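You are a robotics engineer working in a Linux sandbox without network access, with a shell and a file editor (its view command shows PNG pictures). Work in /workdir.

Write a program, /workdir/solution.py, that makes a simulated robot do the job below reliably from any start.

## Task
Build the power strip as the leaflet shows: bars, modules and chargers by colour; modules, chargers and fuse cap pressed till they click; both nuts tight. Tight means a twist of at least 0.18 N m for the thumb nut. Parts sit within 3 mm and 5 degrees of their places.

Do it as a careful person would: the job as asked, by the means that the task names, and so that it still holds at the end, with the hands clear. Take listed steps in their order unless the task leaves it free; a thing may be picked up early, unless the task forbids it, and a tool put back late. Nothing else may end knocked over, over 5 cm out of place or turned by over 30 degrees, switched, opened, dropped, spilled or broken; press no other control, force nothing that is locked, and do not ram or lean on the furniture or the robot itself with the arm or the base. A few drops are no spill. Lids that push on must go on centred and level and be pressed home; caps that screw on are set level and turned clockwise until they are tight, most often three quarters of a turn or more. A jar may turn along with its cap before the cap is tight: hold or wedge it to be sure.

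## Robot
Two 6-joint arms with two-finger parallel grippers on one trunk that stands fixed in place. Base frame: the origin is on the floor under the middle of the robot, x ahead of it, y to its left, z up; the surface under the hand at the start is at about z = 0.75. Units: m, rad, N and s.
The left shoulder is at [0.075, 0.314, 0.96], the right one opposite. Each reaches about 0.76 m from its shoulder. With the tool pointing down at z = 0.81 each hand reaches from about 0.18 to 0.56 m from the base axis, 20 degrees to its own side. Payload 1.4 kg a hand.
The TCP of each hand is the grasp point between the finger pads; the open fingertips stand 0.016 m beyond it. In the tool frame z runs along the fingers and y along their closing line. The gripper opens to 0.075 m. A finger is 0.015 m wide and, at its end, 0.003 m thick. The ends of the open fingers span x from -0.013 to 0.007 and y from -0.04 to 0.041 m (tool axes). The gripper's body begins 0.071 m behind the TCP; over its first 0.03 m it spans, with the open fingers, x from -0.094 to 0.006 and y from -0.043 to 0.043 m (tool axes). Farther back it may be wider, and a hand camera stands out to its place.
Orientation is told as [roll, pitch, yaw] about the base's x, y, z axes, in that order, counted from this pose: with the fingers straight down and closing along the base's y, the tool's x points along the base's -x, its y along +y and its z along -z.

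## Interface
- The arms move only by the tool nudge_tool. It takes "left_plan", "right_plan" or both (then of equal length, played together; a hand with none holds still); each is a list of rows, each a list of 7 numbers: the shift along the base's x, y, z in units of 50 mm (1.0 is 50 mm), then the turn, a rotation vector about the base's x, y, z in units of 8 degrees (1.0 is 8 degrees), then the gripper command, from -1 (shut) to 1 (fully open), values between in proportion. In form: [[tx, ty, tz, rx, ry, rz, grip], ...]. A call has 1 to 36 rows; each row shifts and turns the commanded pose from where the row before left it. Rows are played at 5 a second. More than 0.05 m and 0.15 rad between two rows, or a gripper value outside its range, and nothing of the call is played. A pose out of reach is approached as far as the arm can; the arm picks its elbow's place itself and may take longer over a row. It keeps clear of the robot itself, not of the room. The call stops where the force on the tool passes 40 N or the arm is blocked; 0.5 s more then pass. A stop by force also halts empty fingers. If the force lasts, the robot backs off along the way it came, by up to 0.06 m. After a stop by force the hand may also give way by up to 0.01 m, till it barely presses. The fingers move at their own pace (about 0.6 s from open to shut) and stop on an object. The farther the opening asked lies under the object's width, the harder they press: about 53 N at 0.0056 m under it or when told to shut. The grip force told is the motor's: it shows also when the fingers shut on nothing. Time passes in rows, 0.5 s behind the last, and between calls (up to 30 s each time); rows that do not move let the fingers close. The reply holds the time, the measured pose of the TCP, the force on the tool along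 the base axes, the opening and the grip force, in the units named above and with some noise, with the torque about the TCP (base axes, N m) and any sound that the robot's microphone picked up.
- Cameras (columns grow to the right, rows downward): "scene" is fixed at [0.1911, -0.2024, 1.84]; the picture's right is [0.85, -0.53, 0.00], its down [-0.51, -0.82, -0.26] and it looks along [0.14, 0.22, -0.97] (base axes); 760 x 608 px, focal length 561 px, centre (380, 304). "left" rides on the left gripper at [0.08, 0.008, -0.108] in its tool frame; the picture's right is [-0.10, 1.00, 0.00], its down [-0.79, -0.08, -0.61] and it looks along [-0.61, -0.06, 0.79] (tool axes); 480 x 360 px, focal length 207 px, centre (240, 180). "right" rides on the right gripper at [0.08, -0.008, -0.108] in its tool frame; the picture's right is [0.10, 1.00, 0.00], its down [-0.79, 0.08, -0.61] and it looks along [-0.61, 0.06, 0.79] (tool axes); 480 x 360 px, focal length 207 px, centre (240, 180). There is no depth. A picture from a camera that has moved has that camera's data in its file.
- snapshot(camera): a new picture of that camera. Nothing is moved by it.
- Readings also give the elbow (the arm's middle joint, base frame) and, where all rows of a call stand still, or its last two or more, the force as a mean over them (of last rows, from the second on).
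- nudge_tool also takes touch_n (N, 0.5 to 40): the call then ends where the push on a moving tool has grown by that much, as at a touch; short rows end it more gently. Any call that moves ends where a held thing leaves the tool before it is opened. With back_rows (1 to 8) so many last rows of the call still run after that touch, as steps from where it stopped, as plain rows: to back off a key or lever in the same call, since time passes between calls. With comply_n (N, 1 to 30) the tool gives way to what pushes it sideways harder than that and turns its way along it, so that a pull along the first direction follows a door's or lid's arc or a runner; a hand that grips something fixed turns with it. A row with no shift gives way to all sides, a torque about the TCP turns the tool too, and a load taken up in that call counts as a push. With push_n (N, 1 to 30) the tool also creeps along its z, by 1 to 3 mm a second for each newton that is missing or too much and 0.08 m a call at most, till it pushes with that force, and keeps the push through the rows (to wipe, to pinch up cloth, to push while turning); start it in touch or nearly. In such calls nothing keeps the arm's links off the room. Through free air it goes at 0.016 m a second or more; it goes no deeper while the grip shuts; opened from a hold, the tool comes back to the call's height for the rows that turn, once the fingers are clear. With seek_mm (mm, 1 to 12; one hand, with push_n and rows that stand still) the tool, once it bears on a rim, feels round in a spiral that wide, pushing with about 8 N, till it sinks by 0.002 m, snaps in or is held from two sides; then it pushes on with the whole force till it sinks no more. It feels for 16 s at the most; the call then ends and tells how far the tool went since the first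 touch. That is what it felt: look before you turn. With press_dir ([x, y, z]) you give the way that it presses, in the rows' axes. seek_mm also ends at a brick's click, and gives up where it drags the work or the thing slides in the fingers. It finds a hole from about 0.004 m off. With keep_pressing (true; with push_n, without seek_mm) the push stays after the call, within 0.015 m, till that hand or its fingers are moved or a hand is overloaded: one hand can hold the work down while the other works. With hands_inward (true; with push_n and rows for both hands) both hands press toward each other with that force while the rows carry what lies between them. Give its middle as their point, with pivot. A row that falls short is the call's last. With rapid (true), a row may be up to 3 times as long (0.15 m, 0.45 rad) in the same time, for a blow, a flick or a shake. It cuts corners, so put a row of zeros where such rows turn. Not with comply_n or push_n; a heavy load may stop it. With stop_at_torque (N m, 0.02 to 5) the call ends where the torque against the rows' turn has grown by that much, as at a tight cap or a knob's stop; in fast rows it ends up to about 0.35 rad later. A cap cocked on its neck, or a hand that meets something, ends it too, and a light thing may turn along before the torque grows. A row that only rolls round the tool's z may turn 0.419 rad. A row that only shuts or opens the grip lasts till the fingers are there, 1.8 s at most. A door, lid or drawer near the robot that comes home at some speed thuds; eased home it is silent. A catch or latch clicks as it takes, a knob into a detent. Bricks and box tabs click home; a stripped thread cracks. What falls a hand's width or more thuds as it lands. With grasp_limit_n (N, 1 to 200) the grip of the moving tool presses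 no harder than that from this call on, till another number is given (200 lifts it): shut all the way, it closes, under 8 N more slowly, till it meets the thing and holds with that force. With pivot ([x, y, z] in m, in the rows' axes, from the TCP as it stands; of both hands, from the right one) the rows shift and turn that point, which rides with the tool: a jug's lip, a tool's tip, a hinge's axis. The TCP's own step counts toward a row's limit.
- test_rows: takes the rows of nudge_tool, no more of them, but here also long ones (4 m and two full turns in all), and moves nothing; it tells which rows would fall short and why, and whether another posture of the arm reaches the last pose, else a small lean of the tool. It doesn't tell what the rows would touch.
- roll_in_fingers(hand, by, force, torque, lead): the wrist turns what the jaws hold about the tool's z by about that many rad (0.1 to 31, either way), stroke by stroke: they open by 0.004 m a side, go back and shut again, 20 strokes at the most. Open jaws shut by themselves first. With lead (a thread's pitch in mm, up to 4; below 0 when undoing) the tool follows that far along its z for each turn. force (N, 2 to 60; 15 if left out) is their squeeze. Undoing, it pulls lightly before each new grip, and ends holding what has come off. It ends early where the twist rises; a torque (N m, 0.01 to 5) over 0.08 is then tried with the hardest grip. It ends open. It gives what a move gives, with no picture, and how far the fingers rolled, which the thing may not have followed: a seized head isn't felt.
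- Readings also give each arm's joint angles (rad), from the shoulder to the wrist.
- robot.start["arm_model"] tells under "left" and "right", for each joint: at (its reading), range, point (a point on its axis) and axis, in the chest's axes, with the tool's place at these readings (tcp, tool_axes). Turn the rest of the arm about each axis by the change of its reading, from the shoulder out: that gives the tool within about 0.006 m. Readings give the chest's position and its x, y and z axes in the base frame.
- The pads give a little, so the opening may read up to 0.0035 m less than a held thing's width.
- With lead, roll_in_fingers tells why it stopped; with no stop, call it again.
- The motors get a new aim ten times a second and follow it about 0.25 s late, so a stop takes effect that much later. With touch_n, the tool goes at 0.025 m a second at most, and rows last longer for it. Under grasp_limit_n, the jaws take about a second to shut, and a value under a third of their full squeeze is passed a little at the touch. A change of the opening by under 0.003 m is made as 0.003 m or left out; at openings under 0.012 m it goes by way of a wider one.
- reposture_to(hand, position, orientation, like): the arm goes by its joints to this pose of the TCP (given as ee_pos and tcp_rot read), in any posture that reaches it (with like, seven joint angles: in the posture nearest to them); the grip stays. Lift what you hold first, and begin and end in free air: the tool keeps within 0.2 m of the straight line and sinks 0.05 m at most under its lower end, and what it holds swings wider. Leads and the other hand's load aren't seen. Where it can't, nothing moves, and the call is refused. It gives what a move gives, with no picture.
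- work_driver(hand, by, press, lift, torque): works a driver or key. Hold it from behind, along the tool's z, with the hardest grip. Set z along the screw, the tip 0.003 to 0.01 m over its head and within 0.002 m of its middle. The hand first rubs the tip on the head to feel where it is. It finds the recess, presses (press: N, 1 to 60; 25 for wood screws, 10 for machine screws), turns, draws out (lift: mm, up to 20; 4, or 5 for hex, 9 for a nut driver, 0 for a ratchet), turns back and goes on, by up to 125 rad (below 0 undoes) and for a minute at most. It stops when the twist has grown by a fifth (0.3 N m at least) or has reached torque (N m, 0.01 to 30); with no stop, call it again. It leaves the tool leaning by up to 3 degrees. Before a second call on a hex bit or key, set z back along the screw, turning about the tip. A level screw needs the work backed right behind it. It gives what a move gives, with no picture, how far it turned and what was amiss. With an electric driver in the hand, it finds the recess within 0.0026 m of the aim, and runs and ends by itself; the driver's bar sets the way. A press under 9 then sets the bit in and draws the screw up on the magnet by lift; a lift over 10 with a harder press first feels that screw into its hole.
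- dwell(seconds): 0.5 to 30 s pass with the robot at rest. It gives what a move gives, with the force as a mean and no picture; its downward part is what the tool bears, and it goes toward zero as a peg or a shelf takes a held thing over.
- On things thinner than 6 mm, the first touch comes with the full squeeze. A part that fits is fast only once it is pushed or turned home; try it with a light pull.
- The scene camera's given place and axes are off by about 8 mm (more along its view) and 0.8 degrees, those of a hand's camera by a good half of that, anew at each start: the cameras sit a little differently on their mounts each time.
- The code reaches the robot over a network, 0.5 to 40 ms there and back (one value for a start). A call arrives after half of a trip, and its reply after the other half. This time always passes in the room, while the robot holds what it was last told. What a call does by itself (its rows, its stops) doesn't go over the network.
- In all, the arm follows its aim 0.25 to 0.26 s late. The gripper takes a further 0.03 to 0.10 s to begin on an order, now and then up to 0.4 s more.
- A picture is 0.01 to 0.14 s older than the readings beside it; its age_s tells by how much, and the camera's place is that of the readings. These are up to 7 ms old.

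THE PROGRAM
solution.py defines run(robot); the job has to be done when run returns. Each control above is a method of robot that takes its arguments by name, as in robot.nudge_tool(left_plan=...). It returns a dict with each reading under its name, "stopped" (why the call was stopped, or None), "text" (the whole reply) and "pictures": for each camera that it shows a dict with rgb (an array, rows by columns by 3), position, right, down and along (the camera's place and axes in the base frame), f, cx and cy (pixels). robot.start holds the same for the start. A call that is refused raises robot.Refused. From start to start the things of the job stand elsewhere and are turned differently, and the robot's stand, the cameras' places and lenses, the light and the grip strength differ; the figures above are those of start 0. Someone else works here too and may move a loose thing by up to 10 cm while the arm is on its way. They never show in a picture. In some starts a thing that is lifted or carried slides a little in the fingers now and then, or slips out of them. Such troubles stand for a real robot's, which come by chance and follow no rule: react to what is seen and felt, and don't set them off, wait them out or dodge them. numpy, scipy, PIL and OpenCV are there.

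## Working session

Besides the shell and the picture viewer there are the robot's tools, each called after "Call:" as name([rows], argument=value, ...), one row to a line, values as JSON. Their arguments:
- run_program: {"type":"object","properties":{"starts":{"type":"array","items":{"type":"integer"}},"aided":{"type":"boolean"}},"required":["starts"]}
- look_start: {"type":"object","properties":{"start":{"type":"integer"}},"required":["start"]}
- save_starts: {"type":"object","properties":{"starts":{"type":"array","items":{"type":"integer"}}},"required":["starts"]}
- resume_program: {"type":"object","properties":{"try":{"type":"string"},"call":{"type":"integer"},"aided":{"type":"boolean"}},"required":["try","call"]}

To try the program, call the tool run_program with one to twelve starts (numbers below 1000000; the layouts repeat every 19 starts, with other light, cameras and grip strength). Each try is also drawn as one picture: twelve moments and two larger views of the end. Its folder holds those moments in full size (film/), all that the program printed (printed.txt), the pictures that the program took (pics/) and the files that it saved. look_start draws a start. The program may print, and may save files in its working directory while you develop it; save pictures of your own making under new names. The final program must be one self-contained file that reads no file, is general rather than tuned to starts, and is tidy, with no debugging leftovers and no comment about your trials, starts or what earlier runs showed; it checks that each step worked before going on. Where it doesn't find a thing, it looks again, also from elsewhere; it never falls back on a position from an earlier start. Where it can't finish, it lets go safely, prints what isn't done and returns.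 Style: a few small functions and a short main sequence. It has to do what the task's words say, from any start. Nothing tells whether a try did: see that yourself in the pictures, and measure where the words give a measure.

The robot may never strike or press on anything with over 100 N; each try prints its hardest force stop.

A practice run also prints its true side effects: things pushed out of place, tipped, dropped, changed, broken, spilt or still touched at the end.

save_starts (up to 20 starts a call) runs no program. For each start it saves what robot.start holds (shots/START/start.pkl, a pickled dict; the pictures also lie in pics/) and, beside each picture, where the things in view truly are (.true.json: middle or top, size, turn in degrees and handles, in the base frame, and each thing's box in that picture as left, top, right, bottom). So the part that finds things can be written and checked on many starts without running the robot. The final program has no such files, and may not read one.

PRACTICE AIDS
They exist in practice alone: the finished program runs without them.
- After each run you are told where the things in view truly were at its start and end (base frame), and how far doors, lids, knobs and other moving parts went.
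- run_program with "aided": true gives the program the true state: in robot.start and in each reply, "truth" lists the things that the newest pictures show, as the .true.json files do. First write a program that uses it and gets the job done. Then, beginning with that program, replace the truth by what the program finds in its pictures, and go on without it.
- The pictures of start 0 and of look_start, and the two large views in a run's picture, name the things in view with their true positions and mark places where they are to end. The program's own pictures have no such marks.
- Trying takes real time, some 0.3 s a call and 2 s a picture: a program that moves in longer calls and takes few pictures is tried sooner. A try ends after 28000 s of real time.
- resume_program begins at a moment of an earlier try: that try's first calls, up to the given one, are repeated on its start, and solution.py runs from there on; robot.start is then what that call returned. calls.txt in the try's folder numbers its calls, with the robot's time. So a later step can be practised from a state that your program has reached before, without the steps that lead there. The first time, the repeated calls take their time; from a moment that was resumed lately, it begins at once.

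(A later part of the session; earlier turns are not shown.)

```bash
cd /workdir && sed -n '/===== install white charger/,$p' runs/042_start199/log.txt | head -95 | sed -E 's/ +/ /g; s/\[ /[/g' | cut -c1-260
```

```text
===== install white charger
way white charger 5.7914 [(1, 3280, 2)] 2 2
route left 17 0.0 0.0358
#1124 1663.8 l 18 at [259.3 479.1 950.8] lag [-2.8 2.5 -1.4] F [1.1 0.4 0.3] w 34.5
route right 15 0.0 0.0319
#1125 1667.8 r 17 at [471.3 -376.4 857.5] lag [-3.1 -0.9 -3. ] F [2.2 -0.3 -0.5] w 46.6
#1126 shot 435 right
see right blue charger 132 0.84 False [-0.1 1. 0.4 -0.1 -0.1 -0.2]
see right white charger 108 0.92 False [-1. 0.5 0. -0.4 0.1 0.1]
#1127 1669.1 r 3 at [469.6 -377.9 836. ] lag [-3.2 -1.6 -6.4] F [-0.6 0.2 -0.4] w 35.7 felt [4.6 1.6 7.8 -0.8 -0.8 0.9]
 miss [-0.6 1.2 -0.9 -0.1 0.2 0.1]
#1128 shot 436 right
see right blue charger 132 0.85 False [-0.4 -0.4 0.1 -0. -0. -0.1]
see right charger holder 275 0.86 False [0.3 -0.7 0.8 0.1 -0.1 0. ]
see right white charger 108 0.95 False [-0.2 0.3 -0.5 0.3 0. -0. ]
#1129 1670.2 r 2 at [469.4 -379.9 836.5] lag [-0.9 -1.3 -3.8] F [-1.2 -0.5 0.1] w 35.7
 miss [-1. -0.7 -0.8 -0. -0. -0.1]
#1130 1671.5 r 4 at [470.4 -379.9 805. ] lag [-3. 1.2 -6.5] F [0.4 0.6 0.5] w 35.7
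 miss [0.1 -0.7 -0.1 -0. -0.2 -0. ]
#1131 shot 437 right
see right blue charger 126 0.74 False [0.6 0.1 -0.3 0.1 0. -0. ]
see right charger holder 276 0.88 False [0.3 -0.3 0.6 0.1 -0. -0. ]
see right white charger 120 0.95 False [-0.1 0.1 -0.6 0.3 0.1 0.1]
 TRUE white charger est [473.6 -379.2 784.1] 92.8 true None
#1132 1672.8 r 2 {'grasp_limit_n': 200} at [470.4 -380.6 805. ] lag [-3.1 0.8 -6.5] F [-0.2 -0.2 0.7] w 21.1
#1133 1674.8 r 7 at [469.7 -380.3 833.4] lag [1.3 -0.4 2.2] F [1.2 -0.3 -1.1] w 20.8
#1134 shot 438 right
see right white charger 120 0.28 True [0. 0. 0. 0. 0. 0.]
see right blue charger 132 0.85 False [-0.2 0.6 0.2 -0.1 0. -0. ]
see right charger holder 301 0.79 False [0.1 -0.2 0.5 0. -0.1 -0. ]
TROUBLE white charger it is not held as it should be
KEEP 1134 trouble RSS 341 cpu 244
#1135 shot 439 right
see right white charger 120 0.44 True [-3.5 26.2 -12.6 1.4 2.5 -0.5]
see right blue charger 132 0.84 False [-0. 0. -0. -0. 0. -0.]
see right charger holder 321 0.73 False [0.1 -0.1 0.2 0. -0. -0. ]
route right 2 0.0 0.0199
#1136 1676.8 r 4 at [471.6 -380.8 826.4] lag [-5.5 0.7 -20.8] F [-2.5 0.8 7.5] w 20.8 felt [-21.6 4.8 -3.5 0.5 4.8 1.1]
#1137 shot 440 right
see right white charger 85 0.58 False [0. 0. 0. 0. 0. 0.]
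see right blue charger 132 0.83 False [-0.4 -1.3 -0.2 0. 0.1 -0. ]
see right charger holder 321 0.71 False [0.1 -0.2 0.5 0. -0.1 -0. ]
#1138 1678.4 r 4 at [473.8 -381. 825.3] lag [-9.3 -0.1 -42.1] F [-7. 0.6 21.9] w 20.8 felt [-76.6 15.6 -19.9 3. 16.5 0.3]
 miss [5. -0.5 28. -0.2 -1.7 -0. ]
#1139 1679.7 r 4 at [474.4 -380.8 824.6] lag [-12.4 -0.5 -51. ] F [-9.4 2.2 25.1] w 20.8 felt [-86.6 18.4 -17.4 3.5 18.4 0.5]
 miss [5.6 -0.3 27.3 -0.2 -1.6 0.2]
#1140 1681.0 r 4 at [474.8 -381. 824.7] lag [-15.5 -0. -51.2] F [-8.3 0.3 24.4] w 20.8 felt [-80.2 16.9 -15.8 3.2 17.1 0.3]
 miss [5.9 -0.5 27.4 -0.1 -1.4 -0. ]
#1141 1682.4 r 4 at [474.8 -381.7 824.6] lag [-18.2 1.1 -51. ] F [-9.6 2.5 23.1] w 20.8 felt [-71.3 15.3 -13.2 3.1 15.3 0.3]
 miss [5.9 -1.2 27.3 -0.1 -1.2 0.1]
#1142 1683.7 r 4 at [474.7 -381.4 824.8] lag [-20.9 2.1 -51.2] F [-7.5 1.2 22.8] w 20.8 felt [-67.5 13.6 -12.4 2.9 14.5 0.4]
 miss [5.8 -0.9 27.5 -0. -1.2 0. ]
#1143 1685.1 r 4 at [474.5 -381.6 824.7] lag [-23.5 3. -51.1] F [-7.7 1.8 23.1] w 20.8 felt [-66.4 13.3 -13.2 2.9 14.1 0.2]
 miss [5.7 -1.1 27.4 -0.1 -1.3 -0. ]
#1144 1687.8 r 11 at [474.3 -381.4 823.5] lag [-31.9 3.6 -59.9] F [-8.9 0.6 26.5] w 20.8 felt [-71.9 14.9 -10.6 3.1 15.2 0.2]
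#1146 1688.7 r 2 {'grasp_limit_n': 200} at [465.8 -380.9 789.6] lag [-15.5 3.1 -13.4] F [-1.3 0.2 4.6] w 35.7 stops so far: 1, the hardest at 190 N stopped in row 1 (right hand): the force on the tool passed its limit at 190 N (the readings are from after the 
#1147 1691.2 r 5 at [479.8 -383.7 845.1] lag [-12.3 2.2 -7.4] F [0. -0.1 0.2] w 35.8 felt [11.6 -1.9 6.7 -0.4 -2.4 0.1] stops so far: 1, the hardest at 190 N
way white charger 6.7947 [(1, 1841, 1)] 2 2
route right 14 0.0174 0.0665
#1148 1697.7 r 17 at [484.8 -380.6 880. ] lag [-15. 2.9 -11.7] F [-0.3 -0.8 -0. ] w 57.8 felt [15.1 -2.9 11.8 -2.7 0.1 -0.1] stops so far: 1, the hardest at 190 N
#1149 shot 441 right
see right white charger 134 0.63 False [3.6 -7.8 -10.5 -0.4 -2.8 1.8]
#1150 1699.2 r 4 at [478.2 -368.9 855.4] lag [-14. 5. -9.6] F [1. 0.4 0.2] w 46.8 felt [13.8 -5. 9. -3.2 1.2 -0.4] stops so far: 1, the hardest at 190 N
 miss [3.3 -1. 1.5 -1.4 1.3 -0.2]
#1151 1700.2 r 2 at [476.8 -367.9 854.5] lag [-14.8 3.4 -9.2] F [1.8 1.3 -0.8] w 46.8 felt [16. -4.3 11.6 -3.8 0.7 -0.8] stops so far: 1, the hardest at 190 N
 miss [2. 0. 0.6 -1. 0.9 -0.2]
#1152 1701.1 r 2 at [475.6 -366.7 853.9] lag [-14.5 2.3 -8.9] F [2.1 0.1 -0.2] w 46.8 felt [14.7 -2.3 9.5 -3.5 1. 0.1] stops so far: 1, the hardest at 190 N
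 miss [0.8 1.2 -0. -0.4 0.3 0.5]
#1153 shot 442 right
see right blue charger 75 0.91 False [-0.4 1.7 1. 0.2 0. -0.1]
see right white charger 104 0.51 True [-0.3 -3.5 -2. 0.2 -2.3 0.8]
#1154 1702.2 r 2 at [474.4 -363.1 855.7] lag [-14.2 2.2 -14.3] F [-0.6 0.3 -0.1] w 46.8 felt [14.3 -2.3 14.5 -3.4 0.2 -0.1] stops so far: 1, the hardest at 190 N
 miss [0.4 0.1 2.7 -0.1 -0.2 -0.2]
#1155 1703.7 r 5 at [473.8 -363.4 818.5] lag [-16.6 2.2 -15.4] F [1.2 -0.1 0.1] w 46.8 felt [16.5 -2.2 15.1 -3.4 0. -0.5] stops so far: 1, the hardest at 190 N
 miss [0.7 -0.3 -0.5 -0. -0. -0. ]
#1156 shot 443 right
see right blue charger 120 0.96 False [-0.3 0. -0.5 0.1 0.1 0. ]
see right white charger 89 0.55 True [-2.7 -1.8 -7.2 0.5 -5. 1.9]
 TRUE white charger est [469.3 -360.6 798.7] 84.1 true None
#1157 1705.5 r 2 {'grasp_limit_n': 200} at [473.6 -364.9 817.1] lag [-16. 3.3 -14.9] F [-0.8 0.4 1.1] w 32.5 felt [14.1 -2.1 11.6 -3. 0.9 -0.1] stops so far: 1, the hardest at 190 N
#1158 1707.5 r 7 at [473.5 -365.3 845.4] lag [-13. 2.5 -6.1] F [-0.8 0.4 -1.6] w 32.5 felt [15.3 -4. 10.8 -3.4 0.6 -0.3] stops so far: 1, the hardest at 190 N
#1159 shot 444 right
see right white charger 143 0.61 True [-0.2 -2.4 8.5 -0.6 1.6 0.7]
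see right blue charger 126 0.92 False [-0.3 -0.2 -0.6 0.1 0. -0. ]
see right charger holder 53 1.0 False [-0.4 1.4 -0.7 -0.4 -0.1 -0.1]
 TRUE white charger est [472.7 -367.6 820.8] 90.6 true None
in hand [3. 0. 1.4 -1.5 -0.2 -0.2] 0.0325
route right 31 0.0419 0.0179
#1160 1714.9 r 33 at [472.8 49.4 888. ] lag [-13.3 6.2 -10.2] F [-2.1 -1.8 -0.8] w 32.5 felt [15.1 -4.3 14.9 3.2 -0.9 -0.9] stops so far: 1, the hardest at 190 N
route left 14 0.0 0.0515
#1161 1718.8 l 16 at [478.9 235.1 890.4] lag [-2.6 0.4 -3.2] F [-1. 0. -0.2] w 20.6 stops so far: 1, the hardest at 190 N
KEEP 1161 over white charger RSS 341 cpu 249
#1162 shot 445 left
see left chassis 480 0.64 False [0.8 -0.3 0. 0.1 0. -0. ]
see left thumb nut 107 0.87 False [-0.1 0.4 -0.2 0.1 -0. -0. ]
```

```bash
cd /workdir && export OMP_NUM_THREADS=1 && cat sh.py | head -50; python3 sh.py 042_start199 437 438 439 440 441 443
```

```text
#!/usr/bin/env python3
# sh.py run idx... [-s scale] [-c x0,y0,x1,y1] [-f (fit first)] [-n (no overlay)]
from lib import *
import sys,argparse,glob
ap=argparse.ArgumentParser(); ap.add_argument('run'); ap.add_argument('idx',nargs='+',type=int); ap.add_argument('-s',type=float,default=2); ap.add_argument('-c',default='0,0,480,360'); ap.add_argument('-f',action='store_true'); ap.add_argument('-n',action='store_true'); ap.add_argument('-k',type=int,default=2)
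a=ap.parse_args(); S=sol(); S.note=lambda *x:print(*[(y/S.doubt(1,1)) if isinstance(y,np.ndarray) and y.shape==(6,) else y for y in x])
run=glob.glob('runs/'+a.run+'*')[0][5:]
sh=shots(run); x0,y0,x1,y1=map(int,a.c.split(',')); ims=[]
for i in a.idx:
    d=sh[i]; w,arm,v=world_of(S,d,run)
    if a.f:
        class R: world=w; view=staticmethod(lambda arm:v); chassis=w.parts[0]
        S.look(R,arm)
    im=cv2.warpAffine(d['pic']['rgb'],np.float32([[a.s,0,-x0*a.s],[0,a.s,-y0*a.s]]),(int((x1-x0)*a.s),int((y1-y0)*a.s)),flags=cv2.INTER_CUBIC)
    C=arm.where()@arm.mount
    for p in [] if a.n else w.parts:
        L=S.inv(C)@p.where(); e=S.visible_edges(v,p.shape,L,w.scene(C,p))
        if not len(e.points): continue
        o,wt,_=e.offsets(L,1.5)
        for u,ok in zip((v.pixels(S.apply(L,e.points))-[x0,y0])*a.s,(wt>0)&(abs(o)<.9)): cv2.circle(im,tuple(np.round(u*8).astype(int)),5,(0,255,255) if ok else (255,0,255),-1,cv2.LINE_AA,3)
    cv2.putText(im,'%d #%d'%(i%len(sh),d['call']),(4,14),0,.5,(255,255,0))
    ims.append(im)
save('a.png',montage(ims,min(a.k,len(ims))))
```

View /workdir/v/a.png

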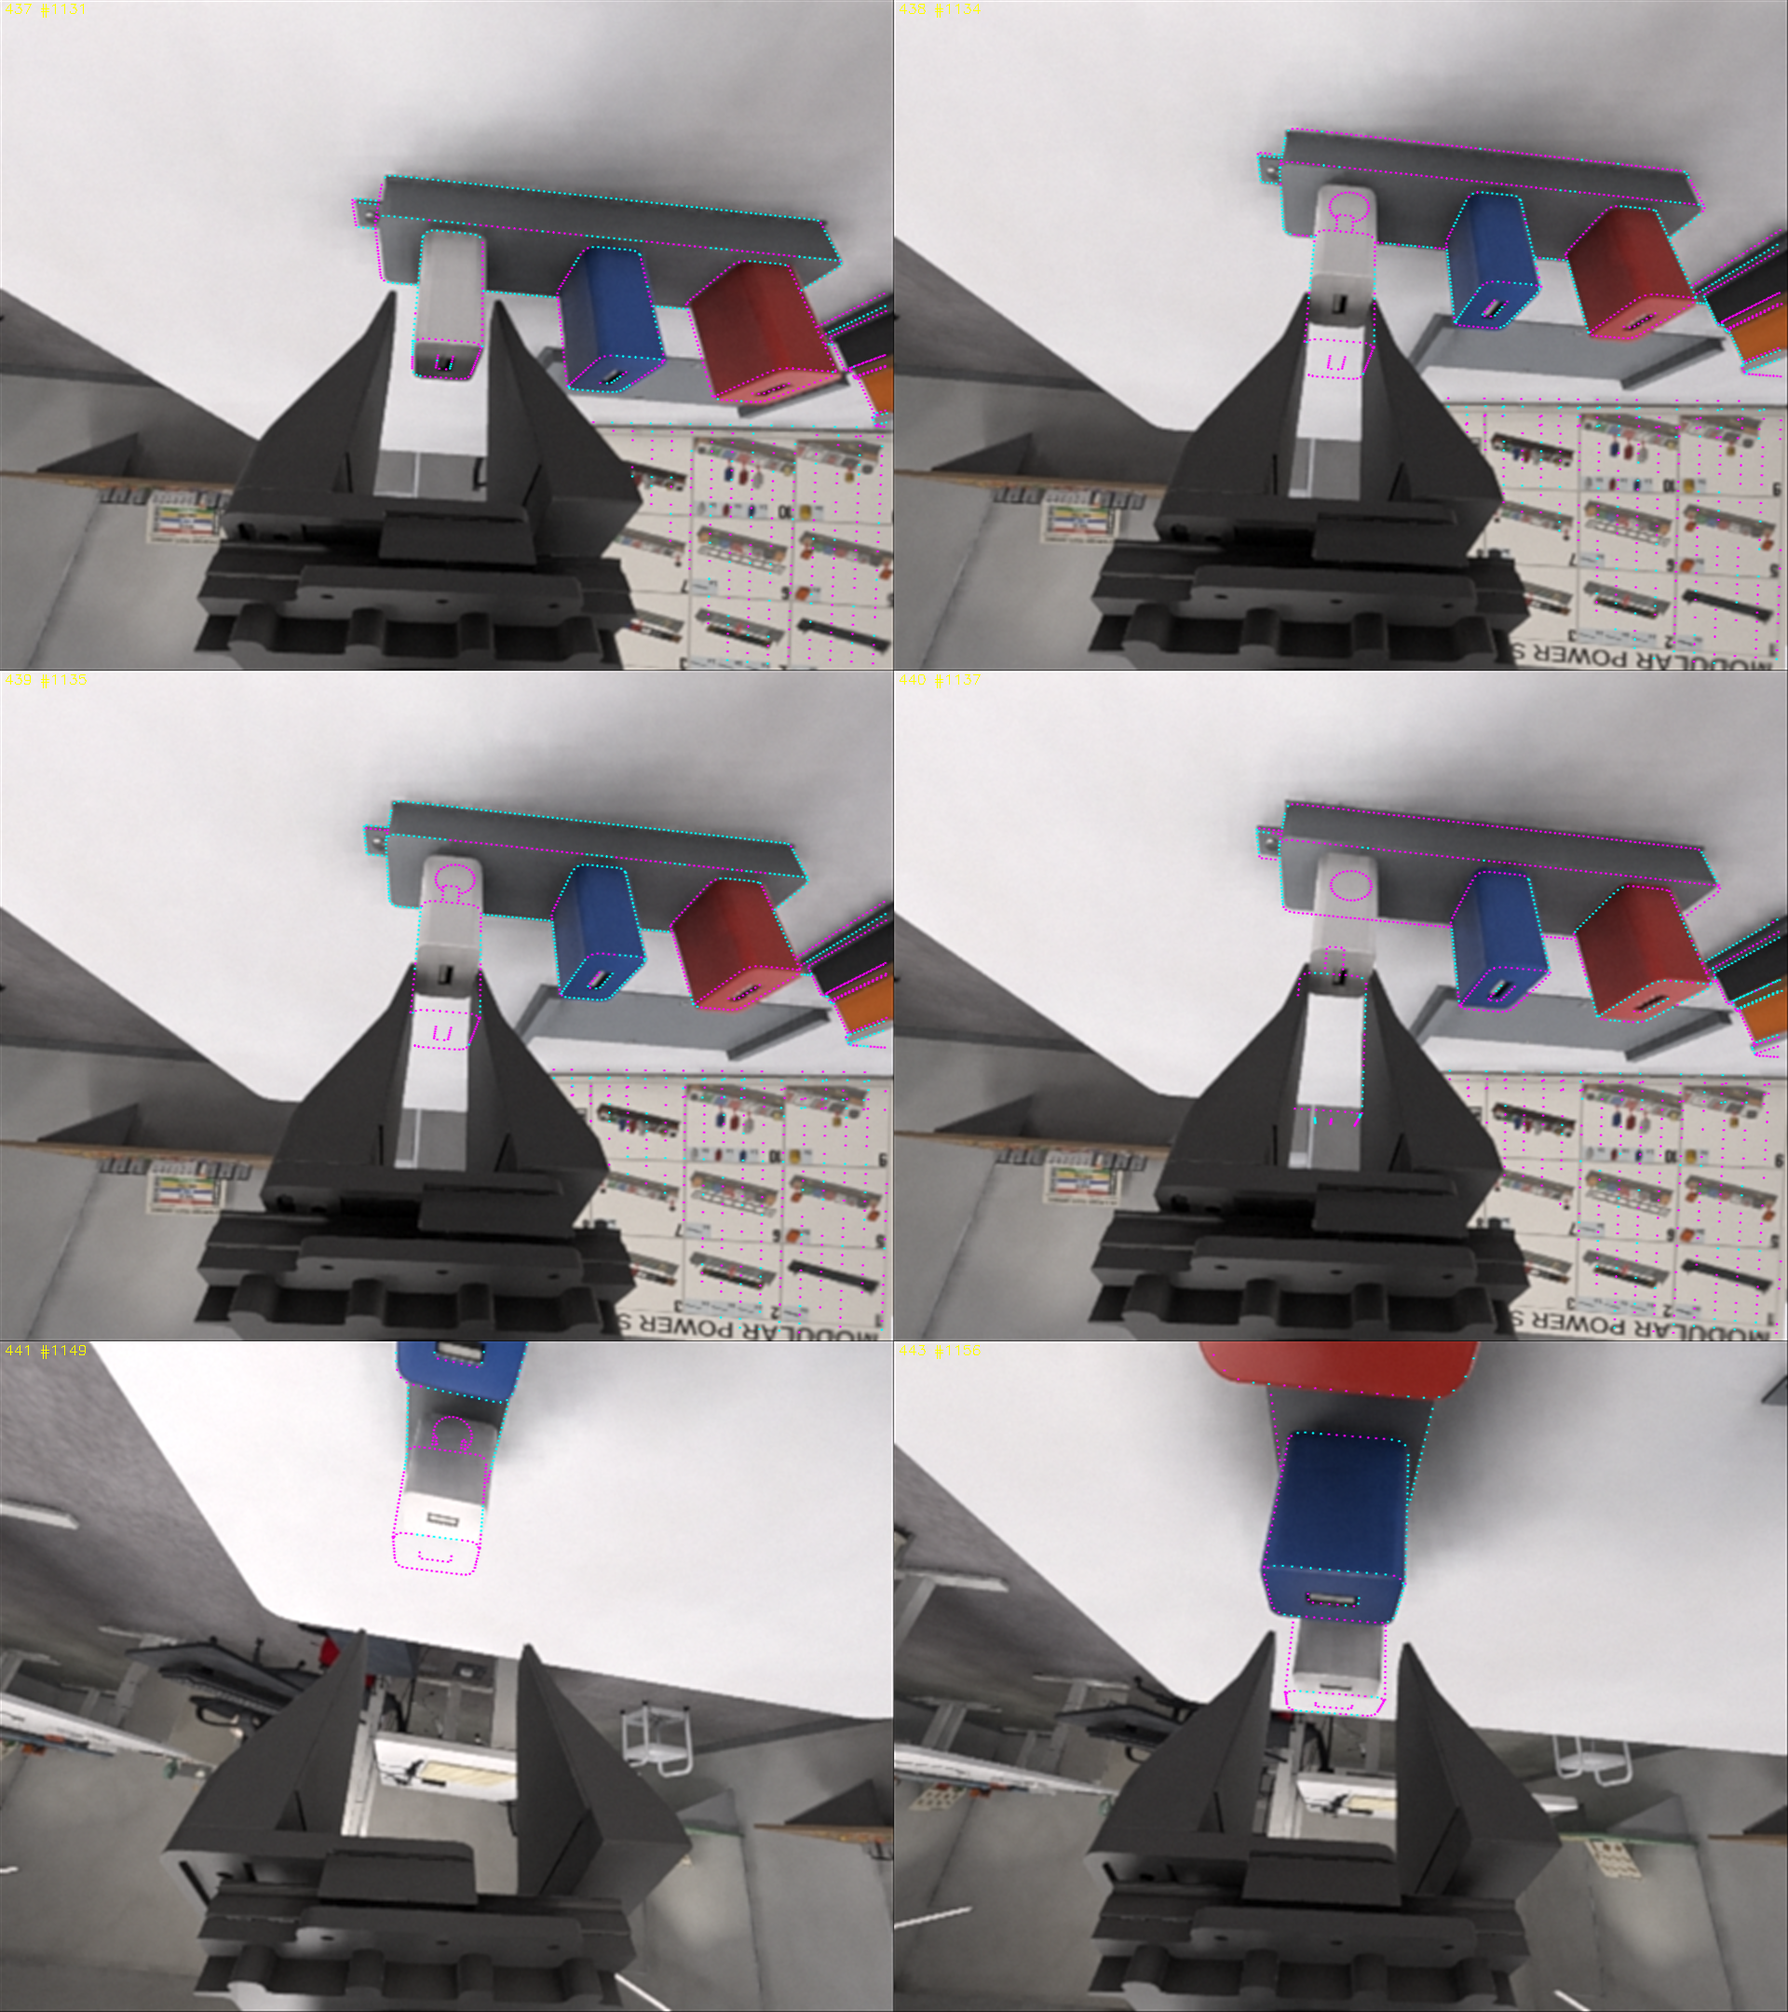

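```bash
cd /workdir && ./st 042_start191 '===== install green bar' 150 '^see|shot|miss|route|KEEP|^#' 170 | cut -c1-150 | head -90
```

```text
===== install green bar
way green bar 21.4457 [(0, 3387, 3)] 4 2
 TRUE green bar est [681.1 167.6 761.4] 92.8 true None
 TRUE green bar est [682.4 166.9 795.4] 95.1 true None
in hand [-0.8 1.1 1. -0.7 3.6 -0.4] 0.0023
 off 45.3 [0.8 -4.1 21. -0.7 0.7 -0.2] [0. -0.] False [-3. 0.5 0. ]
 off 21.8 [-1.3 -0.4 16.3 -0.1 0. 0.1] [0. -0.] False [0.8 -0.3 0.1]
 off 16.4 [-0.8 -0.7 10.5 0. 0.1 0.2] [0. -0.] False [-4.8 2.3 -1.3]
 off 10.7 [-0.8 -0.7 7.4 0.1 0. -0. ] [0. -0.] False [-1.7 0.2 -1.2]
 off 7.4 [-0.6 -0.3 6.5 -0.1 0.2 0.1] [0. -0.] False [-1.9 0.5 -0.3]
 off 7.2 [-1. 0.2 6.1 -0. 0.4 0. ] [0. -0.] False [1.3 -0.4 2.5]
 off 7.2 [0.5 1.4 14.4 0. 0.1 -0. ] [-0. 0.] True [-1.2 -0.1 -0.7]
 off 14.7 [-1.1 -0.5 7.3 -0.3 0.1 0. ] [-0. 0.] False [-1.6 0.8 -0.3]
 off 7.3 [-1.2 -0.3 6.1 -0.3 0.3 0.2] [-0. 0.] False [-1.5 1.5 0.5]
 off 7.1 [-0.9 0.1 6. -0.1 0.3 0.2] [-0. 0.] False [0.5 -0.1 1.5]
 off 7.2 [-0.8 -1.3 10. -0.2 0.3 -0. ] [0. -0.4] True [-3.4 0.3 -1.4]
 off 9.9 [1.4 3.7 10.2 0.6 -0.3 0.1] [0. -0.4] False [0.2 -0.8 0.1]
 off 11.4 [0.7 1.1 8.8 0.5 -0.4 0.1] [0. -0.4] False [-0.3 -0.6 1. ]
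 off 10.3 [-0.6 -0.3 7.2 0.1 -0.1 0.1] [0. -0.4] False [-1.8 2.6 1. ]
 off 7.2 [-0.5 -1.1 6.4 -0.1 0.2 -0. ] [0. -0.4] False [-2.4 1.8 0. ]
 off 6.9 [-0.8 -0.3 6. -0. 0.3 0.1] [0. -0.4] False [0.3 0.8 1.5]
 off 6.8 [0.9 0.6 14.1 -0.1 -0.1 -0. ] [0.4 0.4] True [2.5 -0.9 -1.6]
 off 13.1 [0. 0.6 9.8 0.1 0.1 0.1] [0.4 0.4] False [-1. 0.9 -0.7]
 off 10.6 [0.7 0.1 7.7 0.1 -0.2 -0.1] [0.4 0.4] False [-2.7 1.4 -0.9]
 off 8.7 [0.6 0.3 7.6 0.1 -0.1 0. ] [0.4 0.4] False [-1.4 0.5 0.3]
 off 7.7 [0.4 0.4 7. -0. 0. 0.1] [0.4 0.4] False [0.9 -0.3 3.6]
 off 7.4 [-0.3 -0.1 10. -0.3 0.3 0. ] [-0.8 -0.1] True [-0.9 0.3 -1.6]
 off 10.1 [0.2 0.5 7.6 0.3 -0.1 -0.1] [-0.8 -0.1] False [1.8 -0.1 1.8]
 off 8.2 [0.3 0.4 7.5 0.3 -0.2 0.1] [-0.8 -0.1] False [-1. -0.1 1.1]
 off 7.9 [0.4 0. 7.4 0.2 -0. -0.1] [-0.8 -0.1] False [-1.2 -1. 1. ]
 off 7.9 [2.1 2. 19.7 0.2 -0.1 -0. ] [0.7 -0.4] True [5.1 -0.8 -0.7]
 off 19.5 [0.6 -0.8 13.8 -0.4 0.1 -0.1] [0.7 -0.4] False [-0.7 -0.1 -1. ]
 off 15.7 [0.5 1.3 14.8 0. -0.1 0.1] [0.7 -0.4] False [-1.4 0.5 -0.1]
 off 14.8 [-0.2 0. 7. 0. 0. 0.1] [0.7 -0.4] False [-0.3 -0.2 2.4]
 off 7.7 [-0.2 0.3 7.2 0.1 0. 0.1] [0.8 -0.4] False [-2.4 0.8 1. ]
 off 7.4 [0.4 0.2 7.3 0.4 -0.1 -0. ] [0.8 -0.4] False [1.8 -0.9 5. ]
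 off 7.6 [0.6 -0.1 14.1 -0. 0. -0.2] [-0.3 0.8] True [-1. 0.8 -0.8]
 off 14.5 [0.3 1. 12.3 0.2 -0.1 -0. ] [-0.3 0.8] False [2.6 -1.4 0.3]
 off 12.2 [-0.6 -0.2 6.1 -0.2 0.1 0. ] [-0.3 0.8] False [-4. 2.4 0. ]
 off 6.7 [-0.5 0.3 6.1 -0.3 0.1 0. ] [-0.3 0.8] False [0. 1.7 2.1]
 off 6.5 [-0.3 -0.2 10.1 -0.3 0.2 0. ] [-0.5 -0.8] True [2.1 -1.2 -2. ]
 off 9.6 [0.2 0.8 8.9 -0. -0.1 0. ] [-0.5 -0.8] False [0.3 -0.4 0.4]
 off 9.4 [0.1 0.8 7.5 0.4 -0.2 0. ] [-0.5 -0.8] False [-0.8 -0.5 0.9]
 off 8.3 [0.1 1.1 8.5 0.6 -0.2 0.1] [-0.5 -0.8] False [0.9 -1.1 2.1]
 off 9.2 [-0.1 -0.8 14.7 -0. 0. 0.1] [1.1 0.3] True [-2. 1. -1.6]
 off 14.9 [1.1 -0.6 12.7 0.2 -0. 0. ] [1.1 0.3] False [-2.9 2.2 0.1]
 off 13.0 [0.9 -0.7 9.3 0.1 0.2 -0.3] [1.1 0.3] False [-1.8 0.6 -1.7]
 off 9.7 [1.5 -0.2 7.6 0. -0.2 0. ] [1.1 0.3] False [1.2 -0.5 1.3]
 off 7.8 [1.4 0.1 7.1 0. -0. 0.1] [1.1 0.3] False [-0.9 -0.4 0. ]
 off 7.7 [0.9 0.1 6.3 0.1 0.1 -0.1] [1.1 0.3] False [-0.4 -0.3 2.7]
 off 7.2 [-0.5 -0.5 13.1 0.2 0. -0.2] [-1.2 0.4] True [2.5 -1.4 -1.1]
 off 12.6 [-1.2 -0.2 9.7 -0. 0. -0.1] [-1.2 0.4] False [-0.1 1. -0.9]
 off 10.9 [-0.6 0.6 9.4 0.1 -0.2 -0.1] [-1.2 0.4] False [0.9 -0.6 -1.1]
 off 9.5 [-1.6 -0.8 5.1 0.1 -0. -0. ] [-1.2 0.4] False [1.8 0. 1.5]
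 off [-0.2 -0.4 4.7 0.1 -0. 0. ]
PRESSED False 5 [0.1 -0.5 5.3 0.6 -0.3 -0.3]
 off 5.4 [0.5 0. 13.5 0.3 -0.2 0.1] [0.6 -1. ] True [-1.7 0.5 -0.7]
 off 13.1 [-0.7 -0.4 10.2 -0.1 0. 0.2] [0.6 -1. ] False [-0.8 1.6 -1.1]
 off 10.6 [-0.4 -0.7 6.4 0.1 -0.1 0.1] [0.6 -1. ] False [1.8 -0.3 0.7]
 off 6.6 [-0.4 -0.8 5.7 -0.1 0.3 0.1] [0.6 -1. ] False [-0.9 2.4 -0.5]
 off 6.6 [-0.5 -0.4 5.7 0.2 0.2 0.1] [0.6 -1. ] False [0.8 -0.6 3.3]
 off 6.8 [0.8 0.3 12.7 -0.3 0.3 -0.1] [0.4 1.1] True [2. -0.2 -0.4]
 off 12.5 [0.8 1.1 10.1 -0.1 0.1 -0.1] [0.4 1.1] False [1.2 0.1 0.1]
 off 10.7 [1.2 0.3 9. -0.1 -0.1 -0.2] [0.4 1.1] False [0.3 0.4 0.1]
 off 9.3 [1.2 0.3 6.6 -0.1 -0.1 -0. ] [0.4 1.1] False [-4.2 1. 0.7]
 off 6.9 [1.3 0.6 7. 0. -0. -0.2] [0.4 1.1] False [0.9 -1.6 3.6]
 off 7.1 [-1.1 -1. 10.8 0. -0. -0.1] [-1.3 -0.6] True [2.1 -0.1 -1.5]
 off 10.8 [-0.8 0.7 10.1 0.5 -0.1 0. ] [-1.3 -0.6] False [0.4 -1.1 -1.6]
 off 11.4 [0.6 2.1 8.7 0.9 -0.9 -0.1] [-1.3 -0.6] False [1.4 -0.8 2.8]
 off 11.5 [1.3 2.1 21.9 0.3 -0.3 0.2] [1.6 -0.3] True [-1.8 1. -1. ]
 off 22.2 [1.5 -0.3 19.9 0.1 -0. 0. ] [1.6 -0.3] False [3.6 -1.1 -0.3]
 off 19.9 [1.4 -0.2 16.6 -0. -0. 0.1] [1.6 -0.3] False [-2.1 1.3 0.2]
 off 17.2 [1.3 0.1 14.6 0.1 -0.1 -0. ] [1.6 -0.3] False [-0.3 0. 0. ]
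 off 15.0 [1.4 0.9 11.9 0.1 0.1 0.1] [1.6 -0.3] False [0.1 0.8 0.2]
 off 11.8 [2.2 0.4 10.3 0.2 -0.5 -0.1] [1.6 -0.3] False [0.8 0.8 -0.6]
 off 11.6 [1.8 1.1 9.3 0.5 -0.8 -0. ] [1.6 -0.3] False [1.6 1.4 0.3]
 off 11.3 [-1.4 -0.5 13.8 -0.1 0.1 -0. ] [-1. 1.1] True [-0.2 0.3 -1.2]
TROUBLE green bar it does not go in
 off 41.9 [0.1 0.3 31. 0. 0. -0.2] [0. -0.] False [-0.3 0.5 -0.3]
 off 32.6 [-1.6 -1.2 21.8 -0.1 0.1 0.3] [0. -0.] False [-2.3 1.3 -0.7]
 off 22.6 [0. 1.7 21. 0.2 -0.4 -0. ] [0. -0.] False [0.4 -1. -0.6]
 off 21.6 [-0.2 -0.9 16.1 -0.1 0.1 0.1] [0. -0.] False [0.7 0.4 -0.9]
 off 16.4 [1.1 1.4 16.2 0.3 -0.3 0. ] [0. -0.] False [0.7 0. -1.1]
 off 16.5 [-0. -1.6 8.8 -0.1 -0.1 -0.1] [0. -0.] False [0.7 0.1 -1.1]
 off 9.3 [-0. -0.4 6.8 0.1 -0.1 0. ] [0. -0.] False [-1. 1.1 -1.1]
 off 7.4 [-0. -0.2 6.5 0.3 -0.2 -0. ] [0. -0.] False [0.4 -0.3 0.5]
 off 7.1 [0.1 0.3 6.5 0.4 -0.2 0.1] [0. -0.] False [-0.2 0.1 2.1]
 off 6.6 [0.1 0.4 15.3 0.1 0.1 -0. ] [-0. 0.] True [-2.3 -0.3 -0.8]
 off 15.6 [-0.1 -1. 10.7 -0.1 -0.1 0.1] [-0. 0.] False [1.5 0.5 0.1]
 off 10.8 [-0.5 0.2 9. 0.1 0.1 0. ] [-0. 0.] False [-1.8 0.8 -0.5]
```

```bash
cd /workdir && ./st 042_start195 '===== install green bar' 45 '^see|shot|miss|route|KEEP|^#' 170 | cut -c1-150
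```

```text
===== install green bar
way green bar 25.9403 [(0, 4258, 3)] 4 2
 TRUE green bar est [683. 111.2 761.3] 92.6 true None
 TRUE green bar est [677.7 110. 780.4] 93.4 true None
in hand [-1.4 -0.6 2.2 3.3 1.7 -1.3] 0.0031
 off 53.9 [-9. 4.8 38. 0.2 0.7 1.4] [0. -0.] False [-3.6 2.7 -1.2]
 off 38.1 [-4.7 -3.1 27. -0.4 0.4 0.4] [0. -0.] False [3.9 -1.2 -0.4]
 off 27.6 [-1.6 0.1 21.4 -0.5 0.3 -0. ] [0. -0.] False [-2. 0.9 0.7]
 off 22.2 [-0.2 0.7 20. -0.1 0.1 0. ] [0. -0.] False [0.4 -0.6 -0.5]
 off 20.0 [-0.1 0.8 18.6 0.1 -0. 0.1] [0. -0.] False [-1.6 1.8 -1. ]
 off 18.9 [0.1 0.3 16. 0.1 -0.1 0.1] [0. -0.] False [1.9 -0.8 -1.3]
 off 16.1 [0. -0. 14.5 0.2 -0.1 -0. ] [0. -0.] False [0.2 0. -0.8]
 off 15.2 [-0.1 -1.5 9.1 -0.3 0.1 -0.1] [0. -0.] False [-3.3 1.6 0.5]
 off 9.6 [-0.1 -1.4 5.1 0.1 0. -0. ] [0. -0.] False [1.9 -0.6 0.1]
 off 4.9 [0.7 -0.4 5. 0.1 -0.1 -0.1] [0. -0.] False [-3.3 1.1 -0.7]
 off 5.5 [1.2 -0.9 1.1 0.2 -0.5 -0.2] [0. -0.] False [1.2 -1.8 0.7]
 off [0.2 -1.1 2.5 0.1 -0.2 -0.1]
PRESSED False 5 [0.5 -1.4 2.2 0.5 -0.7 -0.3]
 off 51.9 [-1. -0.7 34.2 0. 0.2 -0.1] [0. -0.] False [-0.5 0.9 -1.2]
 off 33.9 [-0.3 1.8 25.2 -0.1 -0. 0.3] [0. -0.] False [-2.4 1. -1.1]
 off 25.4 [-0.7 0.5 21.1 0.2 0.1 -0.2] [0. -0.] False [0.3 0.7 -1.3]
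 off 21.8 [-0.1 -0.1 19.5 0.3 0. 0.1] [0. -0.] False [0.6 -1.1 0.5]
 off 19.9 [0.3 -0.3 17.9 0.2 -0.2 -0.2] [0. -0.] False [-0.2 0.1 -1.6]
 off 18.5 [-0.4 -0.9 15.2 0.3 -0.2 0. ] [0. -0.] False [-0.5 0.2 -0.9]
 off 15.0 [0.2 -0.3 8.3 0.2 0. 0.1] [0. -0.] False [-4.3 1.6 -0.8]
 off 8.7 [1. 0.8 7.9 0.3 -0.2 -0.1] [0. -0.] False [-2.6 0.7 -0.5]
 off 7.4 [1.4 -1.2 0.7 0.2 -0.1 -0.2] [0. -0.] False [0.8 0.6 -0.5]
 off [0.6 -0.6 0.7 0. -0.2 -0. ]
PRESSED False 5 [1. -1. 0.7 0.6 -0.6 -0.1]
PLACED green bar True [1.1 -0.5 0.8 1.1 -0.2 -0.1]
 TRUE green bar est [531.1 -82.2 767.8] 95.4 true None
 TRUE chassis est [531.5 -81. 785.4] -84.6 true None
===== install blue bar
way blue bar 16.2945 [(0, 4183, 3)] 4 2
 TRUE blue bar est [616.2 108.6 760.9] 92.7 true None
 TRUE blue bar est [611.3 109.4 784.7] 92.8 true None
in hand [0.4 -0.3 0.6 -0. 0.5 0.1] 0.0027
 off 39.6 [-1.8 -6.1 19.7 -0.6 0.4 -0.2] [0. -0.] False [-5.7 2.7 -0.4]
 off 21.0 [1.4 -0.5 19.6 -0.2 -0.2 -0.1] [0. -0.] False [-0.5 -0.9 -0.5]
 off 19.9 [1.7 0.5 18.5 0.5 -0.3 -0.2] [0. -0.] False [0.7 -0.6 -0.6]
 off 19.3 [2.6 2. 17. 0.3 -0.8 -0.1] [0. -0.] False [2.8 -1.3 0. ]
 off 19.0 [0.3 -2.1 21.4 -0.6 0.1 -0.3] [-0. 0.] True [0.1 -0.1 -2.1]
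 off 21.5 [-0.1 0.7 21. 0. 0. 0.3] [-0. 0.] False [0.7 -0.4 -1.8]
 off 21.3 [0. 0.2 17.7 0.3 -0. -0.2] [-0. 0.] False [-2.3 0.4 0.3]
 off 19.4 [-0.1 0.6 19.3 0.6 -0. 0. ] [-0. 0.] False [2. -0.8 1.1]
```

```bash
cd /workdir && sed -n '/===== install green bar/,/===== install blue bar/p' runs/042_start191/log.txt | grep -E "see .* green bar|shot|TROUBLE|PRESSED|PLACED|KEEP" | sed -E 's/ +/ /g; s/\[ /[/g' | awk 'NR<=42' | cut -c1-120; echo ...; sed -n '/===== install green bar/,/===== install blue bar/p' runs/042_start191/log.txt | grep -E "see .* green bar|shot|TROUBLE|PRESSED|PLACED|KEEP| off" | sed -E 's/ +/ /g; s/\[ /[/g' | tail -60 | cut -c1-120
```

```text
#108 shot 54 left
see left green bar 341 0.82 False [-1.3 -0.7 -0.1 -0. -0. -0.1]
#111 shot 55 left
see left green bar 278 0.82 False [-0.3 -0.1 0.1 -0.2 0.1 0. ]
#115 shot 56 left
see left green bar 241 0.89 False [-0.6 -0.8 -0.9 0. 0. -0.1]
#121 shot 57 left
see left green bar 126 0.77 False [1.1 -0.3 0.4 3.6 0.2 0.2]
KEEP 123 over green bar RSS 305 cpu 64
#124 shot 58 right
see right green bar 354 0.68 False [-0.3 -4. 0.1 -0. 0.3 2. ]
#125 shot 59 left
see left green bar 137 0.42 False [0. 0. 0. 0. 0. 0.]
#126 shot 60 left
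see left green bar 51 0.51 False [0.1 -0.2 0.1 0. 0. -0. ]
#127 shot 61 right
see right green bar 86 0.88 False [-0.1 -0.4 0.1 -0.3 0.1 0.1]
#129 shot 62 left
see left green bar 50 0.69 False [0. 0. 0. 0. 0. 0.]
#130 shot 63 right
see right green bar 86 0.95 False [-0.3 -0.5 -0. -0.1 -0.2 -0.3]
#132 shot 64 left
see left green bar 49 0.51 False [0. 0. 0. 0. 0. 0.]
#133 shot 65 right
see right green bar 86 0.99 False [-0.2 -0.5 0.1 -0.1 0.1 0.1]
#135 shot 66 left
see left green bar 49 0.73 False [0. 0. 0. 0. 0. 0.]
#136 shot 67 right
see right green bar 86 0.99 False [-0.1 -0.3 -0. -0.1 -0. -0.1]
#138 shot 68 left
see left green bar 49 0.76 False [0. 0. 0. 0. 0. 0.]
#139 shot 69 right
see right green bar 86 0.97 False [-0. -0. -0. -0. 0. 0.]
#141 shot 70 left
see left green bar 49 0.8 False [0. 0. 0. 0. 0. 0.]
#142 shot 71 right
see right green bar 86 0.98 False [-0. -0.1 -0. -0. 0. 0. ]
#144 shot 72 left
see left green bar 49 0.82 False [0. 0. 0. 0. 0. 0.]
#145 shot 73 right
see right green bar 86 0.97 False [-0. -0.2 0. -0.1 0.1 0.1]
#147 shot 74 left
...
see left green bar 49 0.49 False [0. 0. 0. 0. 0. 0.]
#751 shot 471 right
see right green bar 86 0.99 False [0.1 0. 0. -0.1 0.1 0.2]
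 off 18.4 [-0.2 -1.3 12.5 -0.2 0.1 -0.1] [0.4 0.4] False [0.8 -0.2 -0.2]
#753 shot 472 left
see left green bar 49 0.62 False [0. 0. 0. 0. 0. 0.]
#754 shot 473 right
see right green bar 86 1.0 False [-0. 0. -0. -0. -0. -0.1]
 off 12.4 [0.8 0.9 8.9 0.3 -0.2 0.2] [0.4 0.4] False [0.5 -0.5 -0.2]
#756 shot 474 left
see left green bar 49 0.8 False [0. 0. 0. 0. 0. 0.]
#757 shot 475 right
see right green bar 86 1.0 False [-0. -0.1 -0. -0. 0. 0. ]
 off 9.4 [0.6 0.9 7.3 0.4 -0. -0.1] [0.4 0.4] False [2.6 -0.7 1.5]
#759 shot 476 left
see left green bar 49 0.82 False [0. 0. 0. 0. 0. 0.]
#760 shot 477 right
see right green bar 86 0.99 False [0. -0. -0. -0. 0. 0.]
 off 7.2 [0.7 0.7 6.7 0.2 -0. -0. ] [0.4 0.4] False [-1.7 2.1 0.6]
#762 shot 478 left
see left green bar 49 0.76 False [0. 0. 0. 0. 0. 0.]
#763 shot 479 right
see right green bar 86 0.98 False [0. 0. -0. -0. -0. 0.]
 off 7.0 [0.8 1. 7.2 0.5 -0.1 -0.2] [0.4 0.4] False [1.2 0.2 0. ]
#765 shot 480 left
see left green bar 49 0.84 False [0. 0. 0. 0. 0. 0.]
#766 shot 481 right
see right green bar 86 1.0 False [0. -0. 0. -0. 0. 0.]
 off 7.2 [-1.1 -1.7 10.6 -0.1 0.1 -0.1] [-0.8 -0.1] True [0.4 -0.8 -0.9]
#768 shot 482 left
see left green bar 49 0.59 False [0. 0. 0. 0. 0. 0.]
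#769 shot 483 right
see right green bar 86 1.0 False [0. 0.1 -0. -0. -0.1 -0.1]
 off 10.4 [-1.1 -0.4 6.5 0.3 -0.1 0.2] [-0.8 -0.1] False [0.9 0.5 -0.9]
#771 shot 484 left
see left green bar 49 0.69 False [0. 0. 0. 0. 0. 0.]
#772 shot 485 right
see right green bar 86 0.98 False [-0. 0.2 -0.1 -0. -0.1 -0.1]
 off 7.2 [-1.1 -0.1 5.9 0.2 -0.1 0.1] [-0.8 -0.1] False [-1.7 0.5 -0.9]
#774 shot 486 left
see left green bar 49 0.71 False [0. 0. 0. 0. 0. 0.]
#775 shot 487 right
see right green bar 86 0.98 False [0. 0.1 -0. -0. -0. -0. ]
 off 6.5 [-1.1 0.1 3.7 0.3 -0.1 -0. ] [-0.9 -0.1] False [0.6 0.5 0.6]
#777 shot 488 left
see left green bar 49 0.78 False [0. 0. 0. 0. 0. 0.]
#778 shot 489 right
see right green bar 86 0.99 False [0.1 0.2 0. -0. 0. 0.1]
 off [-1. 0.3 3.9 0.2 0.1 0. ]
#782 shot 490 left
see left green bar 49 0.82 False [0. 0. 0. 0. 0. 0.]
#783 shot 491 right
see right green bar 86 0.85 False [0. 0.5 -0.1 0. -0. 0.1]
PRESSED False 5 [0.2 0. 3.6 0.6 0.1 -0.2]
#786 shot 492 left
see left green bar 118 0.97 False [-0.1 -0.6 0.4 -3.7 1.3 0.6]
#787 shot 493 right
see right green bar 119 1.0 False [0.1 -1.8 0.8 -1.2 1.4 3.3]
PLACED green bar True [0.4 -0.5 1. 1.7 -0.1 -0. ]
KEEP 787 green bar RSS 305 cpu 155
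```

```bash
cd /workdir && export OMP_NUM_THREADS=1 && python3 sh.py 042_start191 58 71 489 493 -s 3.5 -c 120,20,400,220 -n && cp v/a.png v/b.png && python3 sh.py 042_start191 58 71 489 493 -s 3.5 -c 120,20,400,220
```

```text
(no output)
```

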